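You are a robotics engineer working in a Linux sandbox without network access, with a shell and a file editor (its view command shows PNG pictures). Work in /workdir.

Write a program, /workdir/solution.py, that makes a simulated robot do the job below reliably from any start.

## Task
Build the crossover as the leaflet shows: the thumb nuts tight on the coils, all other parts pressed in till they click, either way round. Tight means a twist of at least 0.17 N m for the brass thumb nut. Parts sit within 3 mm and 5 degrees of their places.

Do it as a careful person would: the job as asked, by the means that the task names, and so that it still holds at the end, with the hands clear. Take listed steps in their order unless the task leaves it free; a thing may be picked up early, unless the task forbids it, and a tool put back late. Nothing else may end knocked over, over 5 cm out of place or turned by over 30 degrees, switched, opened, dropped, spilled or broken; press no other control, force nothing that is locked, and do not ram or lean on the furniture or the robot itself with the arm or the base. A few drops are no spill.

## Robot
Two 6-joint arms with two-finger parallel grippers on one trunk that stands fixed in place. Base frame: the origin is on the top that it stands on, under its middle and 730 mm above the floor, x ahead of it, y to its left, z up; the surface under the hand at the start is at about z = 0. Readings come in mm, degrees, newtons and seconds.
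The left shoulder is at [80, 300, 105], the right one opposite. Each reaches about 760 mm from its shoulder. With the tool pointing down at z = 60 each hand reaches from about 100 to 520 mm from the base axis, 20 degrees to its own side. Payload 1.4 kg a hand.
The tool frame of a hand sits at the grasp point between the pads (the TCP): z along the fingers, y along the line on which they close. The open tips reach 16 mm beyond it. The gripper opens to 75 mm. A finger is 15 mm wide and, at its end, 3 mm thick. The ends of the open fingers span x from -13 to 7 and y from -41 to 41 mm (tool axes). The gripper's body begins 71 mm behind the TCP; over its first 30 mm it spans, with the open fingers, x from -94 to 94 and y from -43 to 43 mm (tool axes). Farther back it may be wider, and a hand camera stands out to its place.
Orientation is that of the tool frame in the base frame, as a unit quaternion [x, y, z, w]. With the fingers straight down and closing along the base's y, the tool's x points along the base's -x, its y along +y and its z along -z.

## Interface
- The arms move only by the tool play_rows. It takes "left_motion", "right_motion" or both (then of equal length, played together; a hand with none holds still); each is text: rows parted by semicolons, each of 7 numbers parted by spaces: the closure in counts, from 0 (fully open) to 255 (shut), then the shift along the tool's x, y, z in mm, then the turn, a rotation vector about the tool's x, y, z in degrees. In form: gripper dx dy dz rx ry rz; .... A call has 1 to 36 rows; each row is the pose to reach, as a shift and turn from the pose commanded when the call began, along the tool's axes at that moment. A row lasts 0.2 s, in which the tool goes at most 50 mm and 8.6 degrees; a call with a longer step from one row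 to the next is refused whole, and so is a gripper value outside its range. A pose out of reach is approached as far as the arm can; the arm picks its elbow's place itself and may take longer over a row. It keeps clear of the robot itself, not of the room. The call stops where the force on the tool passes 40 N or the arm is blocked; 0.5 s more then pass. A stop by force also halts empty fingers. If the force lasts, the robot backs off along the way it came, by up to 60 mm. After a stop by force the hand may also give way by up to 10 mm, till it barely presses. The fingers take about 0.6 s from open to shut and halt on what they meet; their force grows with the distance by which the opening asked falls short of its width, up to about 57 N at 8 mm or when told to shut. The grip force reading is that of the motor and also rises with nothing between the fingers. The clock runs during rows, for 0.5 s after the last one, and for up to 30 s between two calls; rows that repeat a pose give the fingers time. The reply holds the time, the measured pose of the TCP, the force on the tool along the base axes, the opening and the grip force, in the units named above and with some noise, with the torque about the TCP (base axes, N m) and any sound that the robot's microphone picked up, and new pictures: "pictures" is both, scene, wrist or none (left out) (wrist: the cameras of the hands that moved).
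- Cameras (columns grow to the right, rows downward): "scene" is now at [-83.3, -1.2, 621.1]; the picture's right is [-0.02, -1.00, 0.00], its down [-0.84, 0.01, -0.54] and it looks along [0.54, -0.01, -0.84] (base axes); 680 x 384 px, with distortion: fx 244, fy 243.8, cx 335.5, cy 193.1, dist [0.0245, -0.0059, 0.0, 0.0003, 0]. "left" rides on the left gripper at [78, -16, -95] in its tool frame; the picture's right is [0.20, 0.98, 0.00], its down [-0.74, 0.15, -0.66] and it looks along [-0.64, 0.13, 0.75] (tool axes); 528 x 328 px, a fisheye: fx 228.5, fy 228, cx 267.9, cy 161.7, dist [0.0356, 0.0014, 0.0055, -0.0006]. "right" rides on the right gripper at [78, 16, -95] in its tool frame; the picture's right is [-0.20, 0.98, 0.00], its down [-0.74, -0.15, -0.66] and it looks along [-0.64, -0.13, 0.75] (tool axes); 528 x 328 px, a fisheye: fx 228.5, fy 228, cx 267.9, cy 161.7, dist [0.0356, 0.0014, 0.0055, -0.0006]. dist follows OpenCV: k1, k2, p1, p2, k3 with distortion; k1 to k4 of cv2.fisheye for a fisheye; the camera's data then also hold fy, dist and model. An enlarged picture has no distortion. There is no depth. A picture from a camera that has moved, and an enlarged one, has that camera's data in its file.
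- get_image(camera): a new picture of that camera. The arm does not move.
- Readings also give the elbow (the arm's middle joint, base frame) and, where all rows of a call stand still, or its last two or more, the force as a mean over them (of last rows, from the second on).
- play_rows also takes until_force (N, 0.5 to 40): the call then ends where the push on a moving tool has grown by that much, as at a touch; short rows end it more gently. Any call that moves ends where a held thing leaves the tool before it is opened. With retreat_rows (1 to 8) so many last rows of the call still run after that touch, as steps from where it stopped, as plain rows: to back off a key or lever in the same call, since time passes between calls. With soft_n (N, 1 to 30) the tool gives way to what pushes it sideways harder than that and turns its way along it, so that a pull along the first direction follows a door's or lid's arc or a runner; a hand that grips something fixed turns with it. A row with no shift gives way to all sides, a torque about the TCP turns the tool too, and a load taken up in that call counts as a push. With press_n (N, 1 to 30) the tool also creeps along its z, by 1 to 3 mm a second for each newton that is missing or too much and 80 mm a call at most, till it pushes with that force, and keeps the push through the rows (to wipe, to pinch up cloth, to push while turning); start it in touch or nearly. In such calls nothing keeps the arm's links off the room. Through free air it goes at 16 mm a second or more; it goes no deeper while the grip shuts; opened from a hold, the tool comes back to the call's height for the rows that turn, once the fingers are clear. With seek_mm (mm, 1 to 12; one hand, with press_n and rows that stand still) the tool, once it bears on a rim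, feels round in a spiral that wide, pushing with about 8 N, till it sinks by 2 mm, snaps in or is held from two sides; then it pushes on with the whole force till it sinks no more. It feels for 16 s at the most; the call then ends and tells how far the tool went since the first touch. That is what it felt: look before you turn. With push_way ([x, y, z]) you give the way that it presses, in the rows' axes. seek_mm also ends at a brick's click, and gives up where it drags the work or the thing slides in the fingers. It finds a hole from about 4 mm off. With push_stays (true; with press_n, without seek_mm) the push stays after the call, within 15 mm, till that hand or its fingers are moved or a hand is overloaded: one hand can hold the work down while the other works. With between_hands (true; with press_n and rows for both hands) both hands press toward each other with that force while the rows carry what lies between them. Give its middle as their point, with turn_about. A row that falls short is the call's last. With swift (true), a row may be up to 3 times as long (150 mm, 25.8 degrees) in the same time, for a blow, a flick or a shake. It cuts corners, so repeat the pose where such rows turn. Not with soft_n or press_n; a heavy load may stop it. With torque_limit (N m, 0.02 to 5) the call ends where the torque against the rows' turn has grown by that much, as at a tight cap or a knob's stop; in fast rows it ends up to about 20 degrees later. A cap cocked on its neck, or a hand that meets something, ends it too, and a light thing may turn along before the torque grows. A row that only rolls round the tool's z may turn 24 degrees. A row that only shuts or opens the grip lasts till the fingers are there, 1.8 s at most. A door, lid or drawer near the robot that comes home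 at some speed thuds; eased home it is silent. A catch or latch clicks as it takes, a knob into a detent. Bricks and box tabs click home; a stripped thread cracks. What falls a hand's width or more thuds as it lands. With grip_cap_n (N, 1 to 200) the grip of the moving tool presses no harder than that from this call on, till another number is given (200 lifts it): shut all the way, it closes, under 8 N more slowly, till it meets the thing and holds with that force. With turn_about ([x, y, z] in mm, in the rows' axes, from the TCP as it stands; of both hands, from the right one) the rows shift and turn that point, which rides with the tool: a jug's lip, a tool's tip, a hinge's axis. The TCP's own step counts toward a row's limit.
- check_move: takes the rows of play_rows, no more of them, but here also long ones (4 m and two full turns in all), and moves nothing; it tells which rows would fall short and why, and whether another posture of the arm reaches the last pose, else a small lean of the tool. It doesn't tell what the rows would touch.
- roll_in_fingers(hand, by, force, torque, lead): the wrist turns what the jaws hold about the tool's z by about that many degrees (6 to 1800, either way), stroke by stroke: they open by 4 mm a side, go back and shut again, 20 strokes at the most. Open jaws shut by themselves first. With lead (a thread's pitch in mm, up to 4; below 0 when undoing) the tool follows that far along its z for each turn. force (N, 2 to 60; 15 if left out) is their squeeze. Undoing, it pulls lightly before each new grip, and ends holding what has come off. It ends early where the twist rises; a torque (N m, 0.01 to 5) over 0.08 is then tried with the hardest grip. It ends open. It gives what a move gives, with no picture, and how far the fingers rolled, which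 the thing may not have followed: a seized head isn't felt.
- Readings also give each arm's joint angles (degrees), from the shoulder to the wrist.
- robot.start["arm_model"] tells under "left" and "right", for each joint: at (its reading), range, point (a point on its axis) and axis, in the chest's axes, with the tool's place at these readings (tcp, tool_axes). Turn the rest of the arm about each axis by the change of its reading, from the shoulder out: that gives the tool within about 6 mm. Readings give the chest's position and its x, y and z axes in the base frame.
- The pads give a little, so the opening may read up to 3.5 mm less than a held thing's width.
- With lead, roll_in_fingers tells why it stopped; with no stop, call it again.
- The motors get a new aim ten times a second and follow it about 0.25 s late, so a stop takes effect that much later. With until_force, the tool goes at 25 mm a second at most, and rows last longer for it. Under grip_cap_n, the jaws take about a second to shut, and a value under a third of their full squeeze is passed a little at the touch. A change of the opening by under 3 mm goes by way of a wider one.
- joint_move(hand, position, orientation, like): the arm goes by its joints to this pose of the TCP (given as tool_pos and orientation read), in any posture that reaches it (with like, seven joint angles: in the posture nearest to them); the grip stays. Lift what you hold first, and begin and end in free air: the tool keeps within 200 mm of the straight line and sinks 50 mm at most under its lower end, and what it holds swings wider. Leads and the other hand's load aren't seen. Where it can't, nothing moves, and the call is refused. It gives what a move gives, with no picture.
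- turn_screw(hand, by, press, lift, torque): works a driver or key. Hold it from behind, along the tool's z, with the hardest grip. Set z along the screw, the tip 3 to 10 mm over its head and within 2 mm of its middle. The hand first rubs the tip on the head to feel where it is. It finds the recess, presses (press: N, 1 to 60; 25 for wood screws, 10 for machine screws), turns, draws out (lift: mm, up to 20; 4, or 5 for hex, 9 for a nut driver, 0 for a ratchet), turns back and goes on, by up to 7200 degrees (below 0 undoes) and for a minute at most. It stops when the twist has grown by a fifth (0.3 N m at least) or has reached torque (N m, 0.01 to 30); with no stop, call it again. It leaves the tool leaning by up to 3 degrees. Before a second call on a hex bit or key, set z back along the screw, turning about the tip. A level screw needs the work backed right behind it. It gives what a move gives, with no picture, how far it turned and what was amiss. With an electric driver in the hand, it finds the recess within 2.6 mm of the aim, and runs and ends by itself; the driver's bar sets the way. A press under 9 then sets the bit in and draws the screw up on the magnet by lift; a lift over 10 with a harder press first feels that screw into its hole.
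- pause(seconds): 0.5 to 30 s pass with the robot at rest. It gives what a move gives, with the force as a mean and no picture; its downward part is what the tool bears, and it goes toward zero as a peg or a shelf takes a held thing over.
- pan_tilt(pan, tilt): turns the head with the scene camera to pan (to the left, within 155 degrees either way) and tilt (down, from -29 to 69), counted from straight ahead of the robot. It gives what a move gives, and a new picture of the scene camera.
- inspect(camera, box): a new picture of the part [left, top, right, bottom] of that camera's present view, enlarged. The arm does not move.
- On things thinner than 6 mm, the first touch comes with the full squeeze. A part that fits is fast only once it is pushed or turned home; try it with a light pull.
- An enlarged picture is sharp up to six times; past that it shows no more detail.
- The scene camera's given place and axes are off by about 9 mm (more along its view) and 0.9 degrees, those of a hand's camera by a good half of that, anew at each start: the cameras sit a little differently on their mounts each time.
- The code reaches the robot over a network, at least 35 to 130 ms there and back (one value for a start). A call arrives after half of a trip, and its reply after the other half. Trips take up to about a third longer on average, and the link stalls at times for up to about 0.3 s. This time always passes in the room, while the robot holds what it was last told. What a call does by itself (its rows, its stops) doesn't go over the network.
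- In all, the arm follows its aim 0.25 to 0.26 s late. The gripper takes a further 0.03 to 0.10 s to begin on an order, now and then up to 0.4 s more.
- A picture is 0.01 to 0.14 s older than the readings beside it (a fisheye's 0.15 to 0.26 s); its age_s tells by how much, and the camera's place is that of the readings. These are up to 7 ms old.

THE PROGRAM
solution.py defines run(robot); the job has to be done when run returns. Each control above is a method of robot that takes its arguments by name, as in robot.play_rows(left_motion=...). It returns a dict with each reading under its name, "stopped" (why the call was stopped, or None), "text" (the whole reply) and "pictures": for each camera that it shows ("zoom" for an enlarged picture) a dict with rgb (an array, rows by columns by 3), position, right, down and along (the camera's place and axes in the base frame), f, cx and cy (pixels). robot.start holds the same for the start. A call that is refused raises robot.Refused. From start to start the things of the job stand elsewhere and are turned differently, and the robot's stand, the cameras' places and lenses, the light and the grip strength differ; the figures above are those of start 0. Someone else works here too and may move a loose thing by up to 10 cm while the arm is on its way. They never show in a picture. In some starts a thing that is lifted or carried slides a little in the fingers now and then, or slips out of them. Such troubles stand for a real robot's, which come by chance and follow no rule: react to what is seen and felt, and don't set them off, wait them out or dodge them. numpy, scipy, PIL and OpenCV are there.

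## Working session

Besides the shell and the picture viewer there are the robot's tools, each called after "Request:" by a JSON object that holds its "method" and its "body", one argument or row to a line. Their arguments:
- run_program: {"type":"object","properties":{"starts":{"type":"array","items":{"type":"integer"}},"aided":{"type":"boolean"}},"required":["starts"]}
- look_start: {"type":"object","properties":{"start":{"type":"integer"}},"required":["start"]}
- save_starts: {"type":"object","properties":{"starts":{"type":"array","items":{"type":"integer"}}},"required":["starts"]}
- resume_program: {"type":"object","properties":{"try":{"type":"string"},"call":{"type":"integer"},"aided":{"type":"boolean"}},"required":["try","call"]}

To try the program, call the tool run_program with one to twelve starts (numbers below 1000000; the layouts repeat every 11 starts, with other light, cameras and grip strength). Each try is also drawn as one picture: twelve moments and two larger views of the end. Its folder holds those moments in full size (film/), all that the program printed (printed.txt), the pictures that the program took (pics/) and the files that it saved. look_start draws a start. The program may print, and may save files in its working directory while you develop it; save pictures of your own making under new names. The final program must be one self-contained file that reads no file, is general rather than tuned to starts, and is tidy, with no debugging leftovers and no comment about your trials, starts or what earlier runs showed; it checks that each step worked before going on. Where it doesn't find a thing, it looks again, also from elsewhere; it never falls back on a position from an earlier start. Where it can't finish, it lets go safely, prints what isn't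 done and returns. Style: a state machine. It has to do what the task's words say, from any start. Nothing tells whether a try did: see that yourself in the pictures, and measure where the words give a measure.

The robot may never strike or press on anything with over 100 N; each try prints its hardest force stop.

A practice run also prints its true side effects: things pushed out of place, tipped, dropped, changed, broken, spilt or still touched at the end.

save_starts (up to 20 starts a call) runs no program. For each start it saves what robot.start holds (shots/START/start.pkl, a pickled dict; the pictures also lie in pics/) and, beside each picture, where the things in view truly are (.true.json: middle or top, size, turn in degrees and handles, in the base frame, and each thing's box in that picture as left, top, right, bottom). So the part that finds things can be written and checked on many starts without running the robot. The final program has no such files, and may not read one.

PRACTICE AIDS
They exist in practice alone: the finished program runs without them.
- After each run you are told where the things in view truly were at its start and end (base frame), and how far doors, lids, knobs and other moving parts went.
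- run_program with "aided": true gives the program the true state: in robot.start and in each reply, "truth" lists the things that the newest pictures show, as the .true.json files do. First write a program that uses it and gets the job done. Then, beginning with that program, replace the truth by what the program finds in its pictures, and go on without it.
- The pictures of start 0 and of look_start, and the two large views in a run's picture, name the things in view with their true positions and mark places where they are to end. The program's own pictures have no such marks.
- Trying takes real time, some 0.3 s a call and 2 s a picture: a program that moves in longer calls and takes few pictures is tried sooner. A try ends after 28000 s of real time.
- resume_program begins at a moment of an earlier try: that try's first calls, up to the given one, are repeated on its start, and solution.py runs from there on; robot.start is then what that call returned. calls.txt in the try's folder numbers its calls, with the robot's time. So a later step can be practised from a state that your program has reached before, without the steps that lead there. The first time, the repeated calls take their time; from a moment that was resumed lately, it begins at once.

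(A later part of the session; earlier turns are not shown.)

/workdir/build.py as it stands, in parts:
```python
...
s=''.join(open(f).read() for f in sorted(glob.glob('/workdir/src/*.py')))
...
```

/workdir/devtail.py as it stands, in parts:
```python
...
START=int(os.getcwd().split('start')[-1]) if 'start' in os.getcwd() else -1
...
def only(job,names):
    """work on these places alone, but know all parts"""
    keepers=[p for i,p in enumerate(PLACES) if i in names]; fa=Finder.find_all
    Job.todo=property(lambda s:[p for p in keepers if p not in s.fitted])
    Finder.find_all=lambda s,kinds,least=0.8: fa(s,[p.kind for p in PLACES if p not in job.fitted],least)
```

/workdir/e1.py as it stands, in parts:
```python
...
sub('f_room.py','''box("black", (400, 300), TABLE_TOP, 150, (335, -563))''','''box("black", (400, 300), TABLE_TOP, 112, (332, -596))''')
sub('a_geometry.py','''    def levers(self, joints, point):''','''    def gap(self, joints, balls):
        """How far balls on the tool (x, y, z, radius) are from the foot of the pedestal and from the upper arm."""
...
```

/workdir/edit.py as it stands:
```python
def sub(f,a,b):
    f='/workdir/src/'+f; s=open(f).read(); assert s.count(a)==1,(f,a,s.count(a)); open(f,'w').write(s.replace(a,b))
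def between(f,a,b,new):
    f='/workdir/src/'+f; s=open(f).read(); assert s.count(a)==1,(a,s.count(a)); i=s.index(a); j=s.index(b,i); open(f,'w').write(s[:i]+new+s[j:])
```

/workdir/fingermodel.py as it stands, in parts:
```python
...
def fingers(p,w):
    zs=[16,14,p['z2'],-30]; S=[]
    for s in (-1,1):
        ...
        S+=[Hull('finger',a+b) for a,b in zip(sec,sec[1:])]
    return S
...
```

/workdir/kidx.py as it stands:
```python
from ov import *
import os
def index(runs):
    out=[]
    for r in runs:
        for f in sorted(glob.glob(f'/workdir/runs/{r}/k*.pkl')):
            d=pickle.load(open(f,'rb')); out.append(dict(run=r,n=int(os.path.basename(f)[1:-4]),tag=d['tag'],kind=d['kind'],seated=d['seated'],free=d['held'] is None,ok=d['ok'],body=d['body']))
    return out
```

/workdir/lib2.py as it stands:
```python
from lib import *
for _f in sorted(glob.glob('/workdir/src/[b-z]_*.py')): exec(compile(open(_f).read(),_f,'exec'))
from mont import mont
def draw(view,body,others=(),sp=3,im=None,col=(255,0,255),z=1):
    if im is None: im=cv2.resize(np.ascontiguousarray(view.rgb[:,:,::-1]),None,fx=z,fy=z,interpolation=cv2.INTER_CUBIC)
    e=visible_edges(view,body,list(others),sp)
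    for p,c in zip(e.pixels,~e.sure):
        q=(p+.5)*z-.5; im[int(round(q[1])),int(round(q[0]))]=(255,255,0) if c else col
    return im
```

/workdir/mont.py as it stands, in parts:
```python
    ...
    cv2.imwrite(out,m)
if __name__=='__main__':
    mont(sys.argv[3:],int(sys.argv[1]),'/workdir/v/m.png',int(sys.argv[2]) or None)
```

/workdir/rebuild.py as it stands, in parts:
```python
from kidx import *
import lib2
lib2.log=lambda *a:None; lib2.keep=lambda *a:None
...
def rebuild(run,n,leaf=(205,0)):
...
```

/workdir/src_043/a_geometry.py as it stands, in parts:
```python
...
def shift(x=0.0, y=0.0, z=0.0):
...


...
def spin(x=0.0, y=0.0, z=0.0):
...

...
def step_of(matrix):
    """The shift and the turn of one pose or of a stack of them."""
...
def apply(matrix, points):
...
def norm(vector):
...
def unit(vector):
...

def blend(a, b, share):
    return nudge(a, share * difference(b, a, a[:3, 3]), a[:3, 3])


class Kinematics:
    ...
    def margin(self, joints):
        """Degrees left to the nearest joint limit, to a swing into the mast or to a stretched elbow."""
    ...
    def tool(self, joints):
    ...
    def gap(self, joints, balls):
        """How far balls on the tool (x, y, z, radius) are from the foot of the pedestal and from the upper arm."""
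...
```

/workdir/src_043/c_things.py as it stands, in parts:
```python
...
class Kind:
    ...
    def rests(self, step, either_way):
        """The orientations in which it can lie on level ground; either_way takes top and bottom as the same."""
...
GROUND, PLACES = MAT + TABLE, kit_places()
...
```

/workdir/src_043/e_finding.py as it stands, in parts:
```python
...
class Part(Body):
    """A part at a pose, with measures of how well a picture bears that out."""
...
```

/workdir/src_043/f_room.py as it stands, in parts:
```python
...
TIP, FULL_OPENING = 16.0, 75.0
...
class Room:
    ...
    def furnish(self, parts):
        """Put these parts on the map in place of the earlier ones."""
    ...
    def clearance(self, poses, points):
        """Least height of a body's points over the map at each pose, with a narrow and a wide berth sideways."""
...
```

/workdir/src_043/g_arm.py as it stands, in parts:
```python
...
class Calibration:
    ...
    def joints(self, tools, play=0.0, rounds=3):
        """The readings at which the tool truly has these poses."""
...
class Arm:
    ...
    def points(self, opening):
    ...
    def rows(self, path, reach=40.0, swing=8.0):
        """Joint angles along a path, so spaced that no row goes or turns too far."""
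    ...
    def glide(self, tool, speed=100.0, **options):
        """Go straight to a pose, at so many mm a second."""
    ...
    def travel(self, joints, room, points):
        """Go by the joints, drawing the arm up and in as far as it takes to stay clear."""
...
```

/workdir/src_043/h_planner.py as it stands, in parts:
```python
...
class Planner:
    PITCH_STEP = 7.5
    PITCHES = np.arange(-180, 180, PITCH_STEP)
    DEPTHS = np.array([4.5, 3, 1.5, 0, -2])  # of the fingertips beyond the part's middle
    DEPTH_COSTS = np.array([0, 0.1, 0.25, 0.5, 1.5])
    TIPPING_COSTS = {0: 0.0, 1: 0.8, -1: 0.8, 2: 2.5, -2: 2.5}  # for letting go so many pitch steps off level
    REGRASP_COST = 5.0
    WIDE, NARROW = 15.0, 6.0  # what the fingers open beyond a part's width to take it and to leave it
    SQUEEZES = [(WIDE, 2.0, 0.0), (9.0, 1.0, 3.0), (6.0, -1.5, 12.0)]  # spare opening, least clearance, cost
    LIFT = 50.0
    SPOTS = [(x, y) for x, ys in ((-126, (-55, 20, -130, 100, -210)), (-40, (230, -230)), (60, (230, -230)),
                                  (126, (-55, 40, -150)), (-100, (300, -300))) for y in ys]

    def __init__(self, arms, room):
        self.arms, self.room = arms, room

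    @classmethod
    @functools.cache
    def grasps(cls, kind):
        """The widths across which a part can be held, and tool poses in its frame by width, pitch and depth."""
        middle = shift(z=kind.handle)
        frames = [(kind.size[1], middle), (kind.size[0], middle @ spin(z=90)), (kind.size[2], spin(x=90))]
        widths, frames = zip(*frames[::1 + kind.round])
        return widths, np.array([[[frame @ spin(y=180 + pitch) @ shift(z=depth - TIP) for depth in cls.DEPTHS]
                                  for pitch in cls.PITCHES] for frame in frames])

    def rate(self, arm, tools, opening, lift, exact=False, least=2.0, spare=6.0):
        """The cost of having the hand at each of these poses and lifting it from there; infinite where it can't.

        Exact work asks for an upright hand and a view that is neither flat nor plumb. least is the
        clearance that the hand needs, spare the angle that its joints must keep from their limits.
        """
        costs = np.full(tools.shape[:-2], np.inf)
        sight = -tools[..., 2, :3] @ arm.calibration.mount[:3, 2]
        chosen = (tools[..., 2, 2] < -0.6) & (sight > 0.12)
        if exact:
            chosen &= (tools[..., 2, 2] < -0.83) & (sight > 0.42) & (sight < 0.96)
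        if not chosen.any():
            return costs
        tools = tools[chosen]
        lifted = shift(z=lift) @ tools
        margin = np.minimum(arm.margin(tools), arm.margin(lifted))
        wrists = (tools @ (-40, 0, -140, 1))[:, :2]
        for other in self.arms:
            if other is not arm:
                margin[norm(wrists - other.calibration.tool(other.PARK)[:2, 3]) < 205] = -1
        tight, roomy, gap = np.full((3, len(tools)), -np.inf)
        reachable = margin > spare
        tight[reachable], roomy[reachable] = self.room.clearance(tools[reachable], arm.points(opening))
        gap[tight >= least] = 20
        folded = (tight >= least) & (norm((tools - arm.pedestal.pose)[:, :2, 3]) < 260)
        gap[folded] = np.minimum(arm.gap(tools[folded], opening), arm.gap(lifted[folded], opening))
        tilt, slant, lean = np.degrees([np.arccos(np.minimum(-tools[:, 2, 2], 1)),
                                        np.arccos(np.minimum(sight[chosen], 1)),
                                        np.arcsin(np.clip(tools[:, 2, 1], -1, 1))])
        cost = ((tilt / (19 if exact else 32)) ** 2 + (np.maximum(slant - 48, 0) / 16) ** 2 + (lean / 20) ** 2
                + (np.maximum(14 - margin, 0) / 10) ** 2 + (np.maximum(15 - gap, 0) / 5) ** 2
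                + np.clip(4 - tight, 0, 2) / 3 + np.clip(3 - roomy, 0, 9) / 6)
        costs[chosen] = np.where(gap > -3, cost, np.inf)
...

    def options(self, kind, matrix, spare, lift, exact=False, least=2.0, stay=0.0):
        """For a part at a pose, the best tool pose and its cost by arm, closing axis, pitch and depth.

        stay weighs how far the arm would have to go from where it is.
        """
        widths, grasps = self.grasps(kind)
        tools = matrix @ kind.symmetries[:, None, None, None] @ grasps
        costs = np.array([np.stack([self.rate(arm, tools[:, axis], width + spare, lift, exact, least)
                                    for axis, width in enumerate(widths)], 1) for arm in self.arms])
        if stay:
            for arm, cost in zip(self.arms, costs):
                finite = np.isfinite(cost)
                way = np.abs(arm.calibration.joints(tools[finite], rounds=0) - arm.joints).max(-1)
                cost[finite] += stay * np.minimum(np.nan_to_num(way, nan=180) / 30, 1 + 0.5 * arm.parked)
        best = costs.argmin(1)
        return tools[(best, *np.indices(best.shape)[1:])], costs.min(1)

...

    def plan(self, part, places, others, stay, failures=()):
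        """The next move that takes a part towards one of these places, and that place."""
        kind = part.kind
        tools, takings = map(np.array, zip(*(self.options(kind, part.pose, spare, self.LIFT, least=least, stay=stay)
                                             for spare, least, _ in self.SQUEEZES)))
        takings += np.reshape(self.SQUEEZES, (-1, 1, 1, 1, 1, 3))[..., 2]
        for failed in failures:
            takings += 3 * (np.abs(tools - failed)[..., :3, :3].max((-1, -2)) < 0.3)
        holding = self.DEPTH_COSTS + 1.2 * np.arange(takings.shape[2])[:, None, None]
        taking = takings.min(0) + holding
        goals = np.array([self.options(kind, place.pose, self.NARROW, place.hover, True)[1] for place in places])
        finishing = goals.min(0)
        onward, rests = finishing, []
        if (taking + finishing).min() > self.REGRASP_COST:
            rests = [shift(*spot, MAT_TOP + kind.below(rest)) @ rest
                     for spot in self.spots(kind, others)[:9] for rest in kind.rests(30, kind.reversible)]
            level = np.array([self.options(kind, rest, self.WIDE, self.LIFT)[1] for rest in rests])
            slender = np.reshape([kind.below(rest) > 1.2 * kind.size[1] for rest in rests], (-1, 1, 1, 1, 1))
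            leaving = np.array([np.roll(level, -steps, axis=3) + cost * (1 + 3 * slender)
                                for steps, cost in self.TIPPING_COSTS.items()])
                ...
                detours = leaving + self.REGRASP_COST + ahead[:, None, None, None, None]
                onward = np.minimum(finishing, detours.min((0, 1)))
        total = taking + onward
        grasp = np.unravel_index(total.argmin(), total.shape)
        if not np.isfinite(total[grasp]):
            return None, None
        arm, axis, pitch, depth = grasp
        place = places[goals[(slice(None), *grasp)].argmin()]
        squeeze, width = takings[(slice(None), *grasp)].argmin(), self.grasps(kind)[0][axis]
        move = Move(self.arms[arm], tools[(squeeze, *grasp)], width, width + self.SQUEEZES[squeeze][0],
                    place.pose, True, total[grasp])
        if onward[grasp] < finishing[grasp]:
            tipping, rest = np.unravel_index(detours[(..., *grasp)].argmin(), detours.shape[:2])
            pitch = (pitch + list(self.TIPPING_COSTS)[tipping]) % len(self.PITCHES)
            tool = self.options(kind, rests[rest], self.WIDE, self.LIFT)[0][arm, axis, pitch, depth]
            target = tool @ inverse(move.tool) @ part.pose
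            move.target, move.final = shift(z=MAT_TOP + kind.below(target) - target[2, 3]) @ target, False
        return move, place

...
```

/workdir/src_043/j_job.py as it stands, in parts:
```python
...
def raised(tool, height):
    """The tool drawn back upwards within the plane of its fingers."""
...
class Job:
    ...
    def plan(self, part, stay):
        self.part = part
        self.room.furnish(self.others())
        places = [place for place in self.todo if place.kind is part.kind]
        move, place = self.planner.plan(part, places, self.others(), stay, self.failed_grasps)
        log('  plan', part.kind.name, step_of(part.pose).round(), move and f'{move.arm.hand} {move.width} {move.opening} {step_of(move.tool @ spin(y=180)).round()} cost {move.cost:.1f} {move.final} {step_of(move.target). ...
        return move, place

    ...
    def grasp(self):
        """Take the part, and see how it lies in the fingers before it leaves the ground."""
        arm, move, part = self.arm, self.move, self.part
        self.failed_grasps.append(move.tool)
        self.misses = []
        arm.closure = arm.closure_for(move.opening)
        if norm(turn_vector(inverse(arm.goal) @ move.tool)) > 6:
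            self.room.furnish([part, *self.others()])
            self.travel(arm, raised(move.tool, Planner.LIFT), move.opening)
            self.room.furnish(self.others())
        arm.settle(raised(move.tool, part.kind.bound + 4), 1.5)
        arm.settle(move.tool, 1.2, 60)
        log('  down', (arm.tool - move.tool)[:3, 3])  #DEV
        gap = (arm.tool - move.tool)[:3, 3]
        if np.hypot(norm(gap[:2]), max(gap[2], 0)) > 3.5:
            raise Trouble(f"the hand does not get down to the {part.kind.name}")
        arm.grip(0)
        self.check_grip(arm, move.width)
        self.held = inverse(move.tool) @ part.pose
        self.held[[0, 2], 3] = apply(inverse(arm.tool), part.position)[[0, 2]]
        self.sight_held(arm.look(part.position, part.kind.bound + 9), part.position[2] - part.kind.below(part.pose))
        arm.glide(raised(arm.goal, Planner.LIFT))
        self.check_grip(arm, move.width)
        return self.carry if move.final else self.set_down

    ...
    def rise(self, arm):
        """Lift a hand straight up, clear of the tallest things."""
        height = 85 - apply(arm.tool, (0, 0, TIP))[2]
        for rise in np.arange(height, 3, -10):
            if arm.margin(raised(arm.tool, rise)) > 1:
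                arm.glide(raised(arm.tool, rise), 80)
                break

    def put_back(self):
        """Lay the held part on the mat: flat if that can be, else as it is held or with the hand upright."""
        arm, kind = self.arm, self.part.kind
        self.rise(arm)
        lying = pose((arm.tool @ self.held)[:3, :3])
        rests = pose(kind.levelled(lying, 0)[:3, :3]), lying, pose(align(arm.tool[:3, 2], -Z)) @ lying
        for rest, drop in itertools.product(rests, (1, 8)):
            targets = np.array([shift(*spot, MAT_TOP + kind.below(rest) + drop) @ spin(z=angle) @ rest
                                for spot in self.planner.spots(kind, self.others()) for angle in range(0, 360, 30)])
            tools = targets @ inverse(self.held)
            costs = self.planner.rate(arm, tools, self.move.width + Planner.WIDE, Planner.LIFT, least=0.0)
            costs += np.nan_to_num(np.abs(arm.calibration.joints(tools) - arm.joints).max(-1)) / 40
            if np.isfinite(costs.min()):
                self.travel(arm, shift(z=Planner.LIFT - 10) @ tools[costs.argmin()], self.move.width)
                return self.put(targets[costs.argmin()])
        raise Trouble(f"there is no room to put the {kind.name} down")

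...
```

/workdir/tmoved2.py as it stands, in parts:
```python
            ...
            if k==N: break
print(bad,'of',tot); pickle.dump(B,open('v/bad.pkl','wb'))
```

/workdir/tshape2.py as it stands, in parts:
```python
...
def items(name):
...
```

```bash
cd /workdir && cat > tbold.py <<'E'
from rebuild import *
B=pickle.load(open('v/bad.pkl','rb')); order=[p.kind for p in PLACES]
def ok(job,arm,tools,opening,least,tilt=53,sightmin=.12,lift=50,spare=6,wrist=205,gapmin=-3,back=0,**k):
    sight=-tools[...,2,:3]@arm.calibration.mount[:3,2]
    tools=tools[(tools[...,2,2]<-np.cos(np.radians(tilt)))&(sight>sightmin)]
    if not len(tools): return tools
    lifted=shift(z=lift)@tools@shift(z=-back)
    m=np.minimum(arm.margin(tools),arm.margin(lifted))>spare
    other=[a for a in job.arms if a is not arm][0]
    m&=norm((tools@(-40,0,-140,1))[:,:2]-other.calibration.tool(other.PARK)[:2,3])>=wrist
    tools,lifted=tools[m],lifted[m]
    if not len(tools): return tools
    m=job.room.clearance(tools,arm.points(opening))[0]>=least
    tools,lifted=tools[m],lifted[m]
    if not len(tools): return tools
    return tools[np.minimum(arm.gap(tools,opening),arm.gap(lifted,opening))>gapmin]
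def feasible(job,kind,M,yaws=(0,),leans=(0,),**k):
    W,G=Planner.grasps(kind); c=M[:3,3]
    for ax,w in enumerate(W):
        T=(M@kind.symmetries[:,None,None]@G[ax]).reshape(-1,4,4)
        T=T[T[:,2,2]<-0.2]
        T=np.concatenate([shift(*c)@spin(z=y)@shift(*-c)@T@shift(z=TIP)@spin(x=l)@shift(z=-TIP) for y in yaws for l in leans])
        for sp,least,_ in Planner.SQUEEZES:
            for arm in job.arms:
                if len(ok(job,arm,T,w+sp,least,**k)): return arm.hand[0]
    return '.'
V=dict(yaw=dict(yaws=(0,-12,12,-24,24)),lean=dict(leans=(0,-10,10,-20,20)),tilt=dict(tilt=72,sightmin=-.2),lift=dict(lift=25),back=dict(lift=20,back=35),spare=dict(spare=2),wrist=dict(wrist=0),gap=dict(gapmin=-15))
A={}
for v in V.values(): A.update(v)
V['all']=A; V['all2']=dict(A,back=0,lift=25)
if __name__=='__main__':
  print(' '*42,*V); last=None; S=Counter()
  for run,i,M in B:
    if run!=last: job,d=rebuild(run,3); loose=list(job.loose); last=run
    part=loose[i]; kind=part.kind
    job.room.furnish([p for p in loose if p is not part and order.index(p.kind)>=order.index(kind)]+[Part(p.kind,p.pose) for p in PLACES[:order.index(kind)]])
    r={n:feasible(job,kind,M,**v) for n,v in V.items()}
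    for n in r: S[n]+=r[n]!='.'
    print(f'{run[-3:]} {kind.name:18s} {M[0,3]:6.0f} {M[1,3]:6.0f}      ',*[f'{x:{len(n)}s}' for n,x in r.items()])
  print(S)
E
export OMP_NUM_THREADS=1; timeout 550 python tbold.py | sed 's/  */ /g' | awk 'NR==1 || NR%2==0 || /Counter/'
```

```text
 yaw lean tilt lift back spare wrist gap all all2
213 yellow capacitor 280 -301 . r r r r . . . r r 
213 red capacitor -223 -399 r r . r . r . . r r 
213 red capacitor -218 -359 . r . r . r . . r r 
213 resistor 216 -324 . . . . . . . . r r 
213 resistor 190 -390 r . . . . . . . r r 
213 resistor 230 -342 . . . . . . . . . . 
213 resistor 194 -404 . . . . . . . . r r 
213 resistor 231 -299 r r . . . . . . r r 
213 fuse 148 -169 r r . r . . . . r r 
214 thumb nut -233 232 . l . l . . . . l l 
214 thumb nut -235 221 . . . l . . . . l l 
214 thumb nut -248 290 . . . . . . . . l l 
214 thumb nut -245 187 . l . l l l . l l l 
214 thumb nut -238 223 . . . l . . . . l l 
214 resistor 177 -75 . l . . . . . . l l 
215 large coil -219 218 l l . l l l . l l l 
215 thumb nut -298 6 . l . r . r . . l l 
215 terminal block -225 -337 . . . . . . . . r r 
215 resistor 263 -204 . . . . . . . . r r 
215 resistor 259 -226 . r . . . . . . r r 
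215 resistor 242 -287 r r . . . . . . r r 
215 resistor 232 -202 r r . . . . . . r r 
215 resistor 289 -226 . . . . . . . . r r 
215 resistor 228 -202 r r . . . . . . r r 
215 fuse -225 -307 r r . r . r l r l l 
215 fuse -238 -327 . . . . . . . . l l 
216 thumb nut -222 291 l l . . . . . l l l 
216 terminal block -262 110 l l . . . . r . l l 
216 resistor 159 -149 . r . . . . . . r r 
216 resistor 126 -174 r r . r . . . . l l 
216 resistor 184 -248 r r . r . r . . r r 
216 resistor 135 -172 r r . . . . . . r r 
216 fuse -234 -321 . . . . . . . . l l 
216 fuse -240 -291 r r . r . r l . l l 
216 fuse -213 -332 . . . r . r . . l l 
216 fuse -227 -321 . . . . . . . . l l 
217 resistor -208 -330 r r . . r . . r l l 
217 resistor 294 -223 . . . . . . . . . . 
217 resistor 264 -227 . r . . . . . . r r 
217 resistor 294 -286 r r r r r r . . r r 
217 fuse 126 -388 r . . . . . . . r r 
217 fuse 279 -371 r r r . . . . . r r 
217 fuse 284 -301 . r . . . . . . r r 
217 fuse 257 -311 r r . . . . . . r r 
217 fuse 274 -319 r r . . . . . . r r 
217 fuse 260 -266 . r . . . . . . r r 
217 fuse 288 -360 r r r r r . . . r r 
217 fuse 281 -363 r r r . . . . . r r 
218 black capacitor -226 -384 . r . r . r . . r r 
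218 terminal block 166 -411 . r . . . . . . r r 
218 terminal block 177 -394 r r . . . . . . r r 
218 resistor 180 114 l l . l . l . . l l 
218 fuse 218 -164 r r . . . . . . r r 
219 terminal block -198 -371 r r . r . r . r l r 
219 terminal block -201 -346 r r . r . r . . l l 
219 terminal block -226 -411 . . . r . r . . r r 
219 terminal block -215 -405 r r . . . . . . r r 
219 terminal block -200 -374 r r . . . . . r r r 
219 resistor -242 -344 . . . . . . . . l l 
219 resistor -203 -390 r r . r . r . r l l 
219 resistor -244 -352 . . . . . . . . . . 
220 medium coil -227 217 . l . l l . . l l l 
220 blue capacitor 297 -309 . r r . . . . . r r 
220 blue capacitor 249 -290 . r r . . . . . r r 
220 small coil -236 296 . . . l . l . . l l 
220 small coil -243 196 . l . l . . . . l l 
220 small coil -233 296 l l . l . l . l l l 
220 fuse -220 -348 r . . . . . . . r r 
221 thumb nut -238 198 l l . l . l r . l l 
221 resistor 175 -119 . r . . . . . . r r 
221 resistor 189 -73 l l . r r . . . l l 
221 resistor 181 -47 l r l . . l . . l l 
221 fuse 178 -414 . . . . . . . . . . 
221 fuse 188 -391 . r . . . . . . r r 
222 medium coil -237 291 . l . . . . . . l l 
222 medium coil -215 294 l l . l . l . l l l 
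222 medium coil -224 291 l l . l . l . l l l 
222 medium coil -222 274 . l . l . l . . l l 
Counter({'all': 150, 'all2': 150, 'lean': 116, 'yaw': 75, 'lift': 53, 'spare': 39, 'gap': 25, 'tilt': 19, 'back': 17, 'wrist': 8})
```

```bash
cd /workdir && cat edit.py build.py; grep -n "LIFT\|raised(" src/*.py | cut -c1-170; grep -n "Move(" src/*.py; sed -n 150,250p src/c_things.py
```

```text
def sub(f,a,b):
    f='/workdir/src/'+f; s=open(f).read(); assert s.count(a)==1,(f,a,s.count(a)); open(f,'w').write(s.replace(a,b))
def between(f,a,b,new):
    f='/workdir/src/'+f; s=open(f).read(); assert s.count(a)==1,(a,s.count(a)); i=s.index(a); j=s.index(b,i); open(f,'w').write(s[:i]+new+s[j:])
import glob, sys, re
s=''.join(open(f).read() for f in sorted(glob.glob('/workdir/src/*.py')))
if len(sys.argv)>1 and sys.argv[1]=='final':
    s=''.join(l for l in s.splitlines(True) if not l.rstrip().endswith('#DEV'))
else:
    s+=open('/workdir/devtail.py').read()+(open(sys.argv[1]).read() if len(sys.argv)>1 else '')
compile(s,'solution.py','exec'); open('/workdir/solution.py','w').write(s); print(len(s.splitlines()),'lines')
src/h_planner.py:29:    LIFT = 50.0
src/h_planner.py:106:        tools, takings = map(np.array, zip(*(self.options(kind, part.pose, spare, self.LIFT, least=least, stay=stay)
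src/h_planner.py:119:            level = np.array([self.options(kind, rest, self.WIDE, self.LIFT)[1] for rest in rests])
src/h_planner.py:139:            tool = self.options(kind, rests[rest], self.WIDE, self.LIFT)[0][arm, axis, pitch, depth]
src/j_job.py:7:def raised(tool, height):
src/j_job.py:323:        above = raised(self.move.tool, Planner.LIFT)
src/j_job.py:352:            self.travel(arm, raised(move.tool, Planner.LIFT), move.opening)
src/j_job.py:354:        arm.settle(raised(move.tool, part.kind.bound + 4), 1.5)
src/j_job.py:365:        arm.glide(raised(arm.goal, Planner.LIFT))
src/j_job.py:372:        self.travel(arm, shift(z=Planner.LIFT - 10) @ move.target @ inverse(self.held), move.width)
src/j_job.py:374:        self.sight_held(arm.look(move.target[:3, 3] + (Planner.LIFT - 10) * Z, part.kind.bound + 12))
src/j_job.py:389:        arm.glide(raised(tool, Planner.LIFT))
src/j_job.py:692:            if arm.margin(raised(arm.tool, rise)) > 1:
src/j_job.py:693:                arm.glide(raised(arm.tool, rise), 80)
src/j_job.py:706:            costs = self.planner.rate(arm, tools, self.move.width + Planner.WIDE, Planner.LIFT, least=0.0)
src/j_job.py:709:                self.travel(arm, shift(z=Planner.LIFT - 10) @ tools[costs.argmin()], self.move.width)
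src/h_planner.py:134:        move = Move(self.arms[arm], tools[(squeeze, *grasp)], width, width + self.SQUEEZES[squeeze][0],

    def __post_init__(self):
        self.round = self.size[0] == self.size[1]
        self.spins = np.array([spin(z=angle) for angle in range(0, 360, 15 if self.round else 180)])
        self.symmetries = np.concatenate([self.spins, self.spins @ spin(x=180)][:1 + self.reversible])
        self.points = np.vstack([solid.points for solid in self.solids])
        self.bound = norm(self.points).max()
        self.colours = sorted({MATERIALS.index(solid.material) for solid in self.solids
                               if solid.material not in ("steel", "bore")})

    def rests(self, step, either_way):
        """The orientations in which it can lie on level ground; either_way takes top and bottom as the same."""
        bases = [(np.eye(4), True), (spin(x=90), False)]
        bases += [] if either_way else [(spin(x=180), True)]
        bases += [] if self.round else [(spin(y=90), False)]
        bases += [(spin(x=90 - self.slump), False)] if self.slump else []
        for base, axis_up in bases:
            period = step if axis_up and self.round else 180 if axis_up or either_way else 360
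            for angle in range(0, period, step):
                yield spin(z=angle) @ base

    def tilt(self, orientation):
        """How far from upright it looks."""
        tilt = angle_between(orientation[:3, 2], Z)
        return min(tilt, 180 - tilt) if self.two_faced else tilt

    def leans(self, orientation):
        """Whether it neither stands upright nor lies on its side."""
        return 5 < self.tilt(orientation) < 45

    def twin(self, matrix, model):
        """Of the poses that look the same, the one nearest to a model."""
        if self.two_faced and matrix[:3, 2] @ model[:3, 2] < 0:
            matrix = matrix @ spin(x=180)
        relative = matrix[:3, :3].T @ model[:3, :3]
        angle = np.degrees(np.arctan2(relative[1, 0] - relative[0, 1], relative[0, 0] + relative[1, 1]))
        return matrix @ spin(z=angle if self.round else 180 * round(angle / 180))

    def below(self, orientation):
        """How far it reaches below its middle."""
        return -(self.points @ orientation[2, :3]).min()

    def levelled(self, matrix, ground):
        """The pose that it falls into on level ground."""
        axes = np.vstack([matrix[:3, :3].T, -matrix[:3, :3].T])
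        up = axes[axes[:, 2].argmax()]
        if self.round and abs(matrix[2, 2]) < 0.7:
            up = unit(Z - matrix[2, 2] * matrix[:3, 2])
        rotation = align(up, Z) @ matrix[:3, :3]
        return pose(rotation, (*matrix[:2, 3], ground + self.below(rotation)))


@dataclass(eq=False)
class Place:
    """Where a part is to end, and how far it slides in to get there."""
    kind: Kind
    at: tuple
    floor: float
    depth: float
    fixing: str
    heading: float = 0.0

    @property
    def pose(self):
        return shift(*self.at, self.floor + self.kind.size[2] / 2) @ spin(z=self.heading)

    @property
    def hover(self):
        """How far above its place a part is carried."""
        return self.depth + 14

    @property
    def push(self):
        """The force in newtons with which a part may land on the rim without turning in the fingers."""
        return min(160 / self.kind.size[0], 7) if self.fixing == "click" else 1.5


def kit_places():
    """The places in the leaflet's order."""
    nut = Kind("thumb nut", (25, 25, 19), nut_solids(), handle=4.0, slump=22.0)
    resistor = Kind("resistor", (48, 12, 17), resistor_solids(), two_faced=True)
    terminal = Kind("terminal block", (36, 16, 20), terminal_solids())
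    fuse = Kind("fuse", (28, 10, 22), fuse_solids())
    places = []
    for name, (radius, height) in COILS.items():
        coil = Kind(name, (2 * radius, 2 * radius, height), coil_solids(radius, height),
                    two_faced=True, reversible=True)
        places.append(Place(coil, STUDS[name], 0, height + STUD_END, "loose"))
    places += [Place(nut, STUDS[name], height, STUD_END, "thread") for name, (_, height) in COILS.items()]
    places += [Place(resistor, at, 0, WALL_HEIGHT, "click") for at in CLIPS]
    places += [Place(terminal, at, 0, WALL_HEIGHT, "click") for at in TERMINALS]
    places += [Place(fuse, FUSE_HOLDER, 0, WALL_HEIGHT, "click", 90)]
    for colour, (radius, height) in reversed(CANS.items()):
        can = Kind(f"{colour} capacitor", (2 * radius, 2 * radius, height), can_solids(colour, radius, height))
        places.append(Place(can, RINGS[colour], 0, RING_HEIGHT, "click"))
    return places


def ground_level(point):
    """Height of the board, the mat or the table under a point."""
    for size, level in ((BOARD_SIZE, BOARD_TOP), (MAT_SIZE, MAT_TOP)):
```

```bash
cd /workdir && cat > e50.py <<'E'
from edit import *
sub('j_job.py','''def raised(tool, height):
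    """The tool drawn back upwards within the plane of its fingers."""
    return shift(*(height * unit(Z - tool[2, 1] * tool[:3, 1]))) @ tool


''','')
sub('a_geometry.py','''def blend(a, b, share):''','''def raised(tools, height):
    """A tool's pose, or a stack of them, drawn back upwards within the plane of its fingers."""
    tools = np.array(tools)
    tools[..., :3, 3] += height * unit(Z - tools[..., 2:3, 1] * tools[..., :3, 1])
    return tools


def blend(a, b, share):''')
sub('h_planner.py','''@dataclass
class Move:
    """One carry: who grasps the part how, and the pose that it is taken to."""
    arm: Arm
    tool: np.ndarray
    width: float
    opening: float
''','''@dataclass
class Approach:
    """A way for the hand to come at a part."""
    spare: float  # what the fingers open beyond the part's width
    lift: float  # how far it goes straight down and up again
    least: float = 2.0  # the clearance that it needs
    cost: float = 0.0
    margin: float = 6.0  # what its joints keep from their limits
    skew: tuple = (0, 0, 0)  # how it is turned against the part, which the shutting fingers then set square

    @property
    def offset(self):
        return shift(z=TIP) @ spin(*self.skew) @ shift(z=-TIP)


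@dataclass
class Move:
    """One carry: who grasps the part how, how it will lie in the tool, and the pose that it is taken to."""
    arm: Arm
    tool: np.ndarray
    width: float
    opening: float
    lift: float
    held: np.ndarray
''')
sub('h_planner.py','''    SQUEEZES = [(WIDE, 2.0, 0.0), (9.0, 1.0, 3.0), (6.0, -1.5, 12.0)]  # spare opening, least clearance, cost
    LIFT = 50.0
''','''    LIFT = 50.0
    APPROACHES = [Approach(WIDE, LIFT), Approach(9.0, LIFT, 1.0, 3.0), Approach(6.0, LIFT, -1.5, 12.0)]
    CORNERED_COST = 14.0
''')
sub('h_planner.py','''    def rate(self, arm, tools, opening, lift, exact=False, least=2.0, spare=6.0):''','''    @classmethod
    def cornered(cls, kind):
        """Approaches to a part that is hard to get at: with a short lift, and leaning or turned against it."""
        lean = min(10, 260 / kind.size[1])
        return [Approach(usual.spare + 2 * abs(leans) + 4 * abs(turns), 28.0, usual.least,
                         cls.CORNERED_COST + usual.cost + leans ** 2 + 0.7 * turns ** 2, 3.0,
                         (lean * leans, 0, 12 * turns))
                for usual in cls.APPROACHES for leans in range(-2, 3) for turns in range(-2, 3)]

    def rate(self, arm, tools, opening, lift, exact=False, least=2.0, spare=6.0):''')
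sub('h_planner.py','lifted = shift(z=lift) @ tools','lifted = raised(tools, lift)')
between('h_planner.py','    def options(','        if stay:','''    def options(self, kind, matrix, approach, exact=False, stay=0.0):
        """For a part at a pose, the best tool pose and its cost by arm, closing axis, pitch and depth.

        stay weighs how far the arm would have to go from where it is.
        """
        widths, grasps = self.grasps(kind)
        tools = matrix @ kind.symmetries[:, None, None, None] @ (grasps @ approach.offset)
        costs = np.array([np.stack([self.rate(arm, tools[:, axis], width + approach.spare, approach.lift, exact,
                                              approach.least, approach.margin) + approach.cost
                                    for axis, width in enumerate(widths)], 1) for arm in self.arms])
''')
between('h_planner.py','    def plan(','        finishing = ','''    def takings(self, part, stay, failures):
        """The approaches to a part and the options for each. Those like a grasp that has failed cost more."""
        for approaches in (self.APPROACHES, self.APPROACHES + self.cornered(part.kind)):
            tools, costs = map(np.array, zip(*(self.options(part.kind, part.pose, approach, stay=stay)
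                                               for approach in approaches)))
            for failed in failures:
                costs += 3 * (np.abs(tools - failed)[..., :3, :3].max((-1, -2)) < 0.3)
            if costs.min() < self.CORNERED_COST:
                break
        return approaches, tools, costs

    def plan(self, part, places, others, stay, failures=()):
        """The next move that takes a part towards one of these places, and that place."""
        kind, easy = part.kind, self.APPROACHES[0]
        approaches, tools, takings = self.takings(part, stay, failures)
        holding = self.DEPTH_COSTS + 1.2 * np.arange(takings.shape[2])[:, None, None]
        taking = takings.min(0) + holding
        goals = np.array([self.options(kind, place.pose, Approach(self.NARROW, place.hover), True)[1]
                          for place in places])
''')
sub('h_planner.py','self.options(kind, rest, self.WIDE, self.LIFT)[1]','self.options(kind, rest, easy)[1]')
between('h_planner.py','        squeeze, width = ','        if onward[grasp]','''        chosen, width = takings[(slice(None), *grasp)].argmin(), self.grasps(kind)[0][axis]
        approach, tool = approaches[chosen], tools[(chosen, *grasp)]
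        move = Move(self.arms[arm], tool, width, width + approach.spare, approach.lift,
                    approach.offset @ inverse(tool) @ part.pose, place.pose, True, total[grasp])
        move.approach = approach  #DEV
''')
sub('h_planner.py','''self.options(kind, rests[rest], self.WIDE, self.LIFT)[0][arm, axis, pitch, depth]
            target = tool @ inverse(move.tool) @ part.pose
''','''self.options(kind, rests[rest], easy)[0][arm, axis, pitch, depth] @ move.held
''')
sub('h_planner.py','            tool = self.options(kind, rests[rest]','            target = self.options(kind, rests[rest]')
sub('j_job.py','above = raised(self.move.tool, Planner.LIFT)','above = raised(self.move.tool, self.move.lift)')
sub('j_job.py','raised(move.tool, Planner.LIFT), move.opening','raised(move.tool, move.lift), move.opening')
sub('j_job.py','raised(move.tool, part.kind.bound + 4)','raised(move.tool, min(part.kind.bound + 4, move.lift))')
sub('j_job.py','raised(arm.goal, Planner.LIFT)','raised(arm.goal, move.lift)')
sub('j_job.py','self.held = inverse(move.tool) @ part.pose','self.held = move.held.copy()')
sub('j_job.py',"{move.final} {step_of(move.target).round()}')","{move.final} {step_of(move.target).round()} {move.approach if move.lift < 50 else str()}')")
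E
python e50.py && cat lib2.py | head -20; python build.py final; export OMP_NUM_THREADS=1; R="037_start213 037_start214 037_start215 038_start216 038_start217 038_start218 038_start219 038_start220 038_start221 038_start222 038_start223"; python tplan2.py $R
```

```text
from lib import *
for _f in sorted(glob.glob('/workdir/src/[b-z]_*.py')): exec(compile(open(_f).read(),_f,'exec'))
from mont import mont
def draw(view,body,others=(),sp=3,im=None,col=(255,0,255),z=1):
    if im is None: im=cv2.resize(np.ascontiguousarray(view.rgb[:,:,::-1]),None,fx=z,fy=z,interpolation=cv2.INTER_CUBIC)
    e=visible_edges(view,body,list(others),sp)
    for p,c in zip(e.pixels,~e.sure):
        q=(p+.5)*z-.5; im[int(round(q[1])),int(round(q[0]))]=(255,255,0) if c else col
    return im
2447 lines
== 037_start213 15
   medium coil [175. 325.  -2.] t20 l w48+15.0 tilt17 cost 9.6 ->  t8
   yellow capacitor [ 197. -344.    0.] t0 r w34+15.0 tilt8 cost 5.6 ->  t0
== 037_start214 15
   yellow capacitor [ -30. -258.   11.] t0 r w34+15.0 tilt0 cost 5.5 ->  t0
== 037_start215 15
   terminal block [-218. -284.  -12.] t0 r w16+15.0 tilt30 cost 8.9 ->  t0
   terminal block [ -61. -400.  -14.] t90 r w36+15.0 tilt7 cost 23.3 ->  t90
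   terminal block [-126.  -55.   -3.] t90 l w36+15.0 tilt38 cost 15.9 ->  t15
   yellow capacitor [  87. -320.   11.] t0 r w34+15.0 tilt0 cost 5.5 ->  t0
== 038_start216 15
   thumb nut [209. 257. -13.] t180 l w25+15.0 tilt37 cost 29.0 ->  t105
   thumb nut [-126.  100.    1.] t90 r w25+15.0 tilt38 cost 14.2 ->  t15
   fuse [-190. -253.   -8.] t90 r w10+15.0 tilt15 cost 20.3 ->  t90
   fuse [-126. -130.    3.] t90 r w10+15.0 tilt38 cost 14.7 ->  t15
== 038_start217 15
   large coil [180. 290.   0.] t15 l w58+15.0 tilt15 cost 7.9 ->  t7
   fuse [ 193. -331.  -17.] t90 r w28+15.0 tilt23 cost 26.8 ->  t98
   fuse [-126. -130.   -6.] t90 r w28+15.0 tilt30 cost 16.0 ->  t15
   yellow capacitor [  70. -393.    0.] t0 r w34+15.0 tilt0 cost 5.5 ->  t0
== 038_start218 15
   terminal block [ 160. -320.   -1.] t0 r w16+15.0 tilt8 cost 6.6 ->  t0
   red capacitor [-193.  -40.  -10.] t90 l w24+15.0 tilt0 cost 17.7 ->  t90
   red capacitor [-126.  -55.    1.] t90 l w24+15.0 tilt30 cost 12.7 ->  t15
   yellow capacitor [ 122. -387.    0.] t0 r w34+15.0 tilt8 cost 5.6 ->  t0
== 038_start219 15
   resistor [-213. -302.  -14.] t0 r w48+15.0 tilt0 cost 7.0 -> goal t0
   terminal block [-139. -399.  -14.] t90 r w20+15.0 tilt0 cost 23.5 ->  t90
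   terminal block [-126.  -55.   -3.] t90 r w36+15.0 tilt38 cost 16.0 ->  t15
   blue capacitor [ 185. -281.   -7.] t90 r w29.0+15.0 tilt21 cost 19.4 ->  t90
   blue capacitor [-126.  -55.    4.] t90 l w29.0+15.0 tilt30 cost 12.9 ->  t15
== 038_start220 15
   yellow capacitor [ 121. -163.   11.] t0 r w34+15.0 tilt8 cost 5.8 ->  t0
== 038_start221 15
   medium coil [186. 255.  -3.] t15 l w48+15.0 tilt15 cost 8.0 ->  t7
   yellow capacitor [ -18. -341.   11.] t0 r w34+15.0 tilt0 cost 5.5 ->  t0
== 038_start222 15
   large coil [195. 276.  -2.] t11 l w58+15.0 tilt19 cost 8.2 ->  t8
   yellow capacitor [ 131. -181.   11.] t0 r w34+15.0 tilt7 cost 5.6 ->  t0
== 038_start223 15
```

```bash
cd /workdir && cat > tbold2.py <<'E'
from rebuild import *
B=pickle.load(open('v/bad.pkl','rb')); order=[p.kind for p in PLACES]; last=None; S=Counter()
for n,(run,i,M) in enumerate(B):
    if run!=last: job,d=rebuild(run,3); loose=list(job.loose); last=run
    kind=loose[i].kind; part=Part(kind,M)
    others=[p for p in loose if p is not loose[i] and order.index(p.kind)>=order.index(kind)]+[Part(p.kind,p.pose) for p in PLACES[:order.index(kind)]]
    job.room.furnish(others); t0=time.time()
    m,place=job.planner.plan(part,[p for p in PLACES if p.kind is kind],others,0.4); dt=time.time()-t0
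    head=f'{n} {run[-3:]} {kind.name[:8]} {M[0,3]:.0f} {M[1,3]:.0f}'
    if not m: S['none']+=1; print(head,'NONE'); continue
    arm=m.arm; job.room.furnish([part,*others]); got=[]; arm.follow=lambda p: got.append(p); arm.joints=arm.PARK.copy()
    pts=arm.points(m.opening); arm.travel(arm.calibration.joints(raised(m.tool,m.lift)),job.room,*((pts,) if len(sys.argv)<2 else (m.opening,)))
    T=arm.calibration.tool(np.array(arm.rows([arm.PARK,*got[0]],5,2))); g=arm.gap(T,m.opening); c=job.room.clearance(T,pts)[0]
    S['ok']+=1; a=m.approach; S['least',a.least]+=1
    if g.min()<min(g[-1]-2,5) or c.min()<1: S['path']+=1; print(head,arm.hand[0],a.least,np.round(a.skew),f'cost {m.cost:.0f}',m.final,f'gap {g.min():.0f}/{g[-1]:.0f} room {c.min():.0f}/{c[-1]:.0f} {dt:.1f}s')
print(S)
E
export OMP_NUM_THREADS=1; timeout 550 python tbold2.py
```

```text
10 213 resistor 230 -342 NONE
15 213 resistor 199 -397 NONE
36 215 resistor 263 -204 NONE
37 215 resistor 282 -203 NONE
74 217 resistor 294 -223 NONE
117 219 resistor -246 -392 NONE
120 219 resistor -244 -352 NONE
144 221 fuse 178 -414 NONE
148 222 medium c -237 291 l 2.0 [ 5.  0. 24.] cost 31 False gap 9/9 room -45/-45 2.9s
150 222 medium c -215 294 l 2.0 [ 5.  0. 24.] cost 21 True gap 19/19 room -24/30 3.3s
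Counter({'ok': 147, ('least', 2.0): 131, ('least', 1.0): 13, 'none': 8, ('least', -1.5): 3, 'path': 2})
```

```bash
cd /workdir && cat > e51.py <<'E'
from edit import *
between('h_planner.py','    skew: tuple = (0, 0, 0)','@dataclass\nclass Move','''    skew: tuple = (0, 0, 0)  # steps by which it is turned against the part, which the fingers then set square

    def offset(self, width):
        """The hand's pose as seen from a square grasp. The wider the part, the smaller the steps."""
        return shift(z=TIP) @ spin(*np.multiply(self.skew, min(11, 270 / width))) @ shift(z=-TIP)


''')
between('h_planner.py','    @classmethod\n    def cornered','    def rate(','''    @classmethod
    def cornered(cls):
        """Approaches to a part that is hard to get at: with a short lift, and leaning or turned against it."""
        return [Approach(usual.spare + 2 * abs(lean) + 4 * abs(twist), 28.0, usual.least,
                         cls.CORNERED_COST + usual.cost + lean ** 2 + 0.7 * twist ** 2, 3.0, (lean, 0, twist))
                for usual in cls.APPROACHES for lean in range(-2, 3) for twist in range(-2, 3)]

''')
sub('h_planner.py','self.cornered(part.kind)','self.cornered()')
sub('h_planner.py','''        tools = matrix @ kind.symmetries[:, None, None, None] @ (grasps @ approach.offset)
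''','''        offsets = np.array([approach.offset(width) for width in widths])
        tools = matrix @ kind.symmetries[:, None, None, None] @ (grasps @ offsets[:, None, None])
''')
sub('h_planner.py','approach.offset @ inverse(tool)','approach.offset(width) @ inverse(tool)')
sub('h_planner.py','''        gap[tight >= least] = 20
''','''        leaning = (tight >= least) & (np.abs(tools[:, 2, 1]) > 0.05)
        tight[leaning] = np.minimum(tight[leaning], self.room.clearance(lifted[leaning], arm.points(opening))[0])
        gap[tight >= least] = 20
''')
between('j_job.py','        """Lift a hand straight up, clear','    def put_back','''        """Lift a hand straight up: clear of the tallest things, or as far as its own arm allows."""
        for height in np.arange(85 - apply(arm.tool, (0, 0, TIP))[2], 3, -10):
            tool = raised(arm.tool, height)
            now, then = arm.gap(np.array([arm.tool, tool]), arm.opening)
            if arm.margin(tool) > 1 and then > min(now, 3):
                arm.glide(tool, 80)
                break

''')
E
python e51.py; export OMP_NUM_THREADS=1; timeout 550 python tbold2.py
cat > cfg_skew.py <<'E'
VERBOSE=True; SEATED=False
def setup(job):
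    if START==228: only(job,range(6)); return
    only(job,[0,2,6,7,8,9,10,11,14])
    rng=np.random.default_rng(START); SK=[(2,0,0),(-2,0,0),(0,0,2),(0,0,-2),(2,0,2),(-2,0,2),(1,0,-2),(-2,0,-1)]
    old=Planner.takings; chosen={}
    def takings(s,part,stay,failures):
        if job.counts['regrasps'] or job.counts['failures']: return old(s,part,stay,failures)
        sk=chosen.setdefault(len(job.fitted),SK[(len(job.fitted)+START*3)%len(SK)])
        A=[a for a in s.cornered() if a.skew==sk]
        t,c=map(np.array,zip(*(s.options(part.kind,part.pose,a,stay=stay) for a in A)))
        return (A,t,c) if np.isfinite(c).any() else old(s,part,stay,failures)
    Planner.takings=takings
E
python build.py cfg_skew.py
```

```text
8 213 resistor 190 -390 NONE
9 213 resistor 195 -403 NONE
10 213 resistor 230 -342 NONE
12 213 resistor 194 -404 NONE
15 213 resistor 199 -397 NONE
37 215 resistor 282 -203 NONE
74 217 resistor 294 -223 NONE
116 219 resistor -242 -344 NONE
117 219 resistor -246 -392 NONE
120 219 resistor -244 -352 NONE
144 221 fuse 178 -414 NONE
151 222 medium c -226 283 l 2.0 [2 0 1] cost 25 True gap 11/11 room -23/23 3.0s
Counter({'ok': 144, ('least', 2.0): 126, ('least', 1.0): 15, 'none': 11, ('least', -1.5): 3, 'path': 1})
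2553 lines
```

Request:
{"method": "run_program", "body": {
  "starts": [228,223]
}}

```text
start 228: the program ran to its end; ended at 780 s after 466 calls; force stops 0; side effects: none; picture: runs/045_start228/film.png
truly, at the start (base frame, mm): large copper coil middle [536.0, 355.0, 23.0], turned -148.0 degrees; medium copper coil middle [356.0, 359.0, 24.0], turned 104.0 degrees; small copper coil middle [280.0, 423.0, 22.0], turned -140.0 degrees; brass thumb nut middle [165.0, 143.0, 10.0], turned -48.0 degrees; brass thumb nut middle [181.0, 39.0, 11.0], turned 94.0 degrees; brass thumb nut middle [437.0, 423.0, 21.0], turned 170.0 degrees; ceramic resistor middle [231.0, -215.0, 20.0], turned 50.0 degrees; ceramic resistor middle [568.0, -192.0, 9.0], turned -174.0 degrees; green terminal block middle [248.0, 179.0, 21.0], turned 171.0 degrees; green terminal block middle [247.0, 5.0, 21.0], turned -4.0 degrees; orange blade fuse middle [549.0, -265.0, 5.0], turned -132.0 degrees; yellow can capacitor middle [426.0, -327.0, 23.0], turned -50.0 degrees; blue can capacitor middle [245.0, -281.0, 31.0], turned -178.0 degrees; red can capacitor middle [475.0, -116.0, 29.0], turned 0.0 degrees; black can capacitor middle [341.0, -323.0, 15.0], turned -31.0 degrees; circuit board middle [357.0, 65.0, 38.0], turned -90.0 degrees
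truly, at the end (base frame, mm): large copper coil middle [398.0, 151.0, 37.0], turned -105.0 degrees; medium copper coil middle [397.0, 74.0, 35.0], turned 149.0 degrees; small copper coil middle [397.0, 5.0, 33.0], turned 145.0 degrees; brass thumb nut middle [398.0, 150.0, 61.0], turned -19.0 degrees; brass thumb nut middle [397.0, 5.0, 53.0], turned -112.0 degrees; brass thumb nut middle [397.0, 73.0, 57.0], turned 66.0 degrees; ceramic resistor middle [231.0, -215.0, 20.0], turned 50.0 degrees; ceramic resistor middle [568.0, -192.0, 9.0], turned -174.0 degrees; green terminal block middle [248.0, 179.0, 21.0], turned 171.0 degrees; green terminal block middle [247.0, 5.0, 21.0], turned -4.0 degrees; orange blade fuse middle [549.0, -265.0, 5.0], turned -132.0 degrees; yellow can capacitor middle [426.0, -327.0, 23.0], turned -50.0 degrees; blue can capacitor middle [245.0, -281.0, 31.0], turned -178.0 degrees; red can capacitor middle [475.0, -116.0, 29.0], turned 0.0 degrees; black can capacitor middle [341.0, -323.0, 15.0], turned -31.0 degrees; circuit board middle [357.0, 66.0, 38.0], turned -90.0 degrees
truly, parts that move: flight case left latch turns from 0 (shut) to 70 (open) degrees: 0 at the start, 0 to 0 on the way, 0 at the end; cable reeler crank turns from 0 (shut) to 360 (open) degrees: 0 at the start, 0 to 0 on the way, 0 at the end
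Fitted: the large coil at (40, 85).
Fitted: the medium coil at (40, 8).
Fitted: the small coil at (40, -60).
Fitted: the thumb nut at (40, 85).
grasp: the fingers are 0 mm apart on a part 25 mm wide
recover: the right arm was stopped: stopped in row 1 (right hand): the held thing left the tool; the commanded pose is now the measured one
Fitted: the thumb nut at (40, 8).
Fitted: the thumb nut at (40, -60).

start 223: the program ran to its end; ended at 469 s after 323 calls; force stops 0; side effects: none; picture: runs/045_start223/film.png
truly, at the start (base frame, mm): large copper coil middle [503.0, 400.0, 26.0], turned 0.0 degrees; medium copper coil middle [208.0, 365.0, 24.0], turned -57.0 degrees; small copper coil middle [454.0, 326.0, 22.0], turned -177.0 degrees; brass thumb nut middle [472.0, 41.0, 21.0], turned -143.0 degrees; brass thumb nut middle [503.0, 270.0, 21.0], turned 113.0 degrees; brass thumb nut middle [471.0, 163.0, 21.0], turned -111.0 degrees; ceramic resistor middle [373.0, -201.0, 20.0], turned -118.0 degrees; ceramic resistor middle [254.0, -299.0, 20.0], turned 12.0 degrees; green terminal block middle [208.0, -11.0, 21.0], turned -85.0 degrees; green terminal block middle [220.0, -128.0, 21.0], turned -171.0 degrees; orange blade fuse middle [406.0, -151.0, 22.0], turned -3.0 degrees; yellow can capacitor middle [234.0, 51.0, 34.0], turned 1.0 degrees; blue can capacitor middle [501.0, -108.0, 31.0], turned -15.0 degrees; red can capacitor middle [553.0, -221.0, 18.0], turned 149.0 degrees; black can capacitor middle [510.0, -235.0, 26.0], turned 86.0 degrees; circuit board middle [357.0, 65.0, 38.0], turned -90.0 degrees
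truly, at the end (base frame, mm): large copper coil middle [396.0, 149.0, 37.0], turned -53.0 degrees; medium copper coil middle [208.0, 365.0, 24.0], turned -57.0 degrees; small copper coil middle [396.0, 4.0, 33.0], turned 106.0 degrees; brass thumb nut middle [472.0, 41.0, 21.0], turned -143.0 degrees; brass thumb nut middle [503.0, 270.0, 21.0], turned 113.0 degrees; brass thumb nut middle [471.0, 163.0, 21.0], turned -111.0 degrees; ceramic resistor middle [317.0, -8.0, 31.0], turned -88.0 degrees; ceramic resistor middle [317.0, -41.0, 31.0], turned 89.0 degrees; green terminal block middle [356.0, 203.0, 32.0], turned -90.0 degrees; green terminal block middle [357.0, -75.0, 32.0], turned 90.0 degrees; orange blade fuse middle [405.0, -48.0, 33.0], turned 90.0 degrees; yellow can capacitor middle [319.0, 159.0, 45.0], turned 31.0 degrees; blue can capacitor middle [501.0, -108.0, 31.0], turned -15.0 degrees; red can capacitor middle [553.0, -221.0, 18.0], turned 149.0 degrees; black can capacitor middle [320.0, 28.0, 37.0], turned 180.0 degrees; circuit board middle [357.0, 64.0, 38.0], turned -90.0 degrees
truly, parts that move: flight case left latch turns from 0 (shut) to 70 (open) degrees: 0 at the start, 0 to 0 on the way, 0 at the end; cable reeler crank turns from 0 (shut) to 360 (open) degrees: 0 at the start, 0 to 0 on the way, 0 at the end
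Fitted: the large coil at (40, 85).
Fitted: the small coil at (40, -60).
Fitted: the resistor at (-40, -105).
Fitted: the resistor at (-40, -72).
Fitted: the terminal block at (0, -139).
Fitted: the terminal block at (0, 139).
carry: the fuse can't be fitted the way it lies in the fingers
Fitted: the fuse at (48, -112).
Fitted: the black capacitor at (-37, -36).
Fitted: the yellow capacitor at (-37, 95).
```

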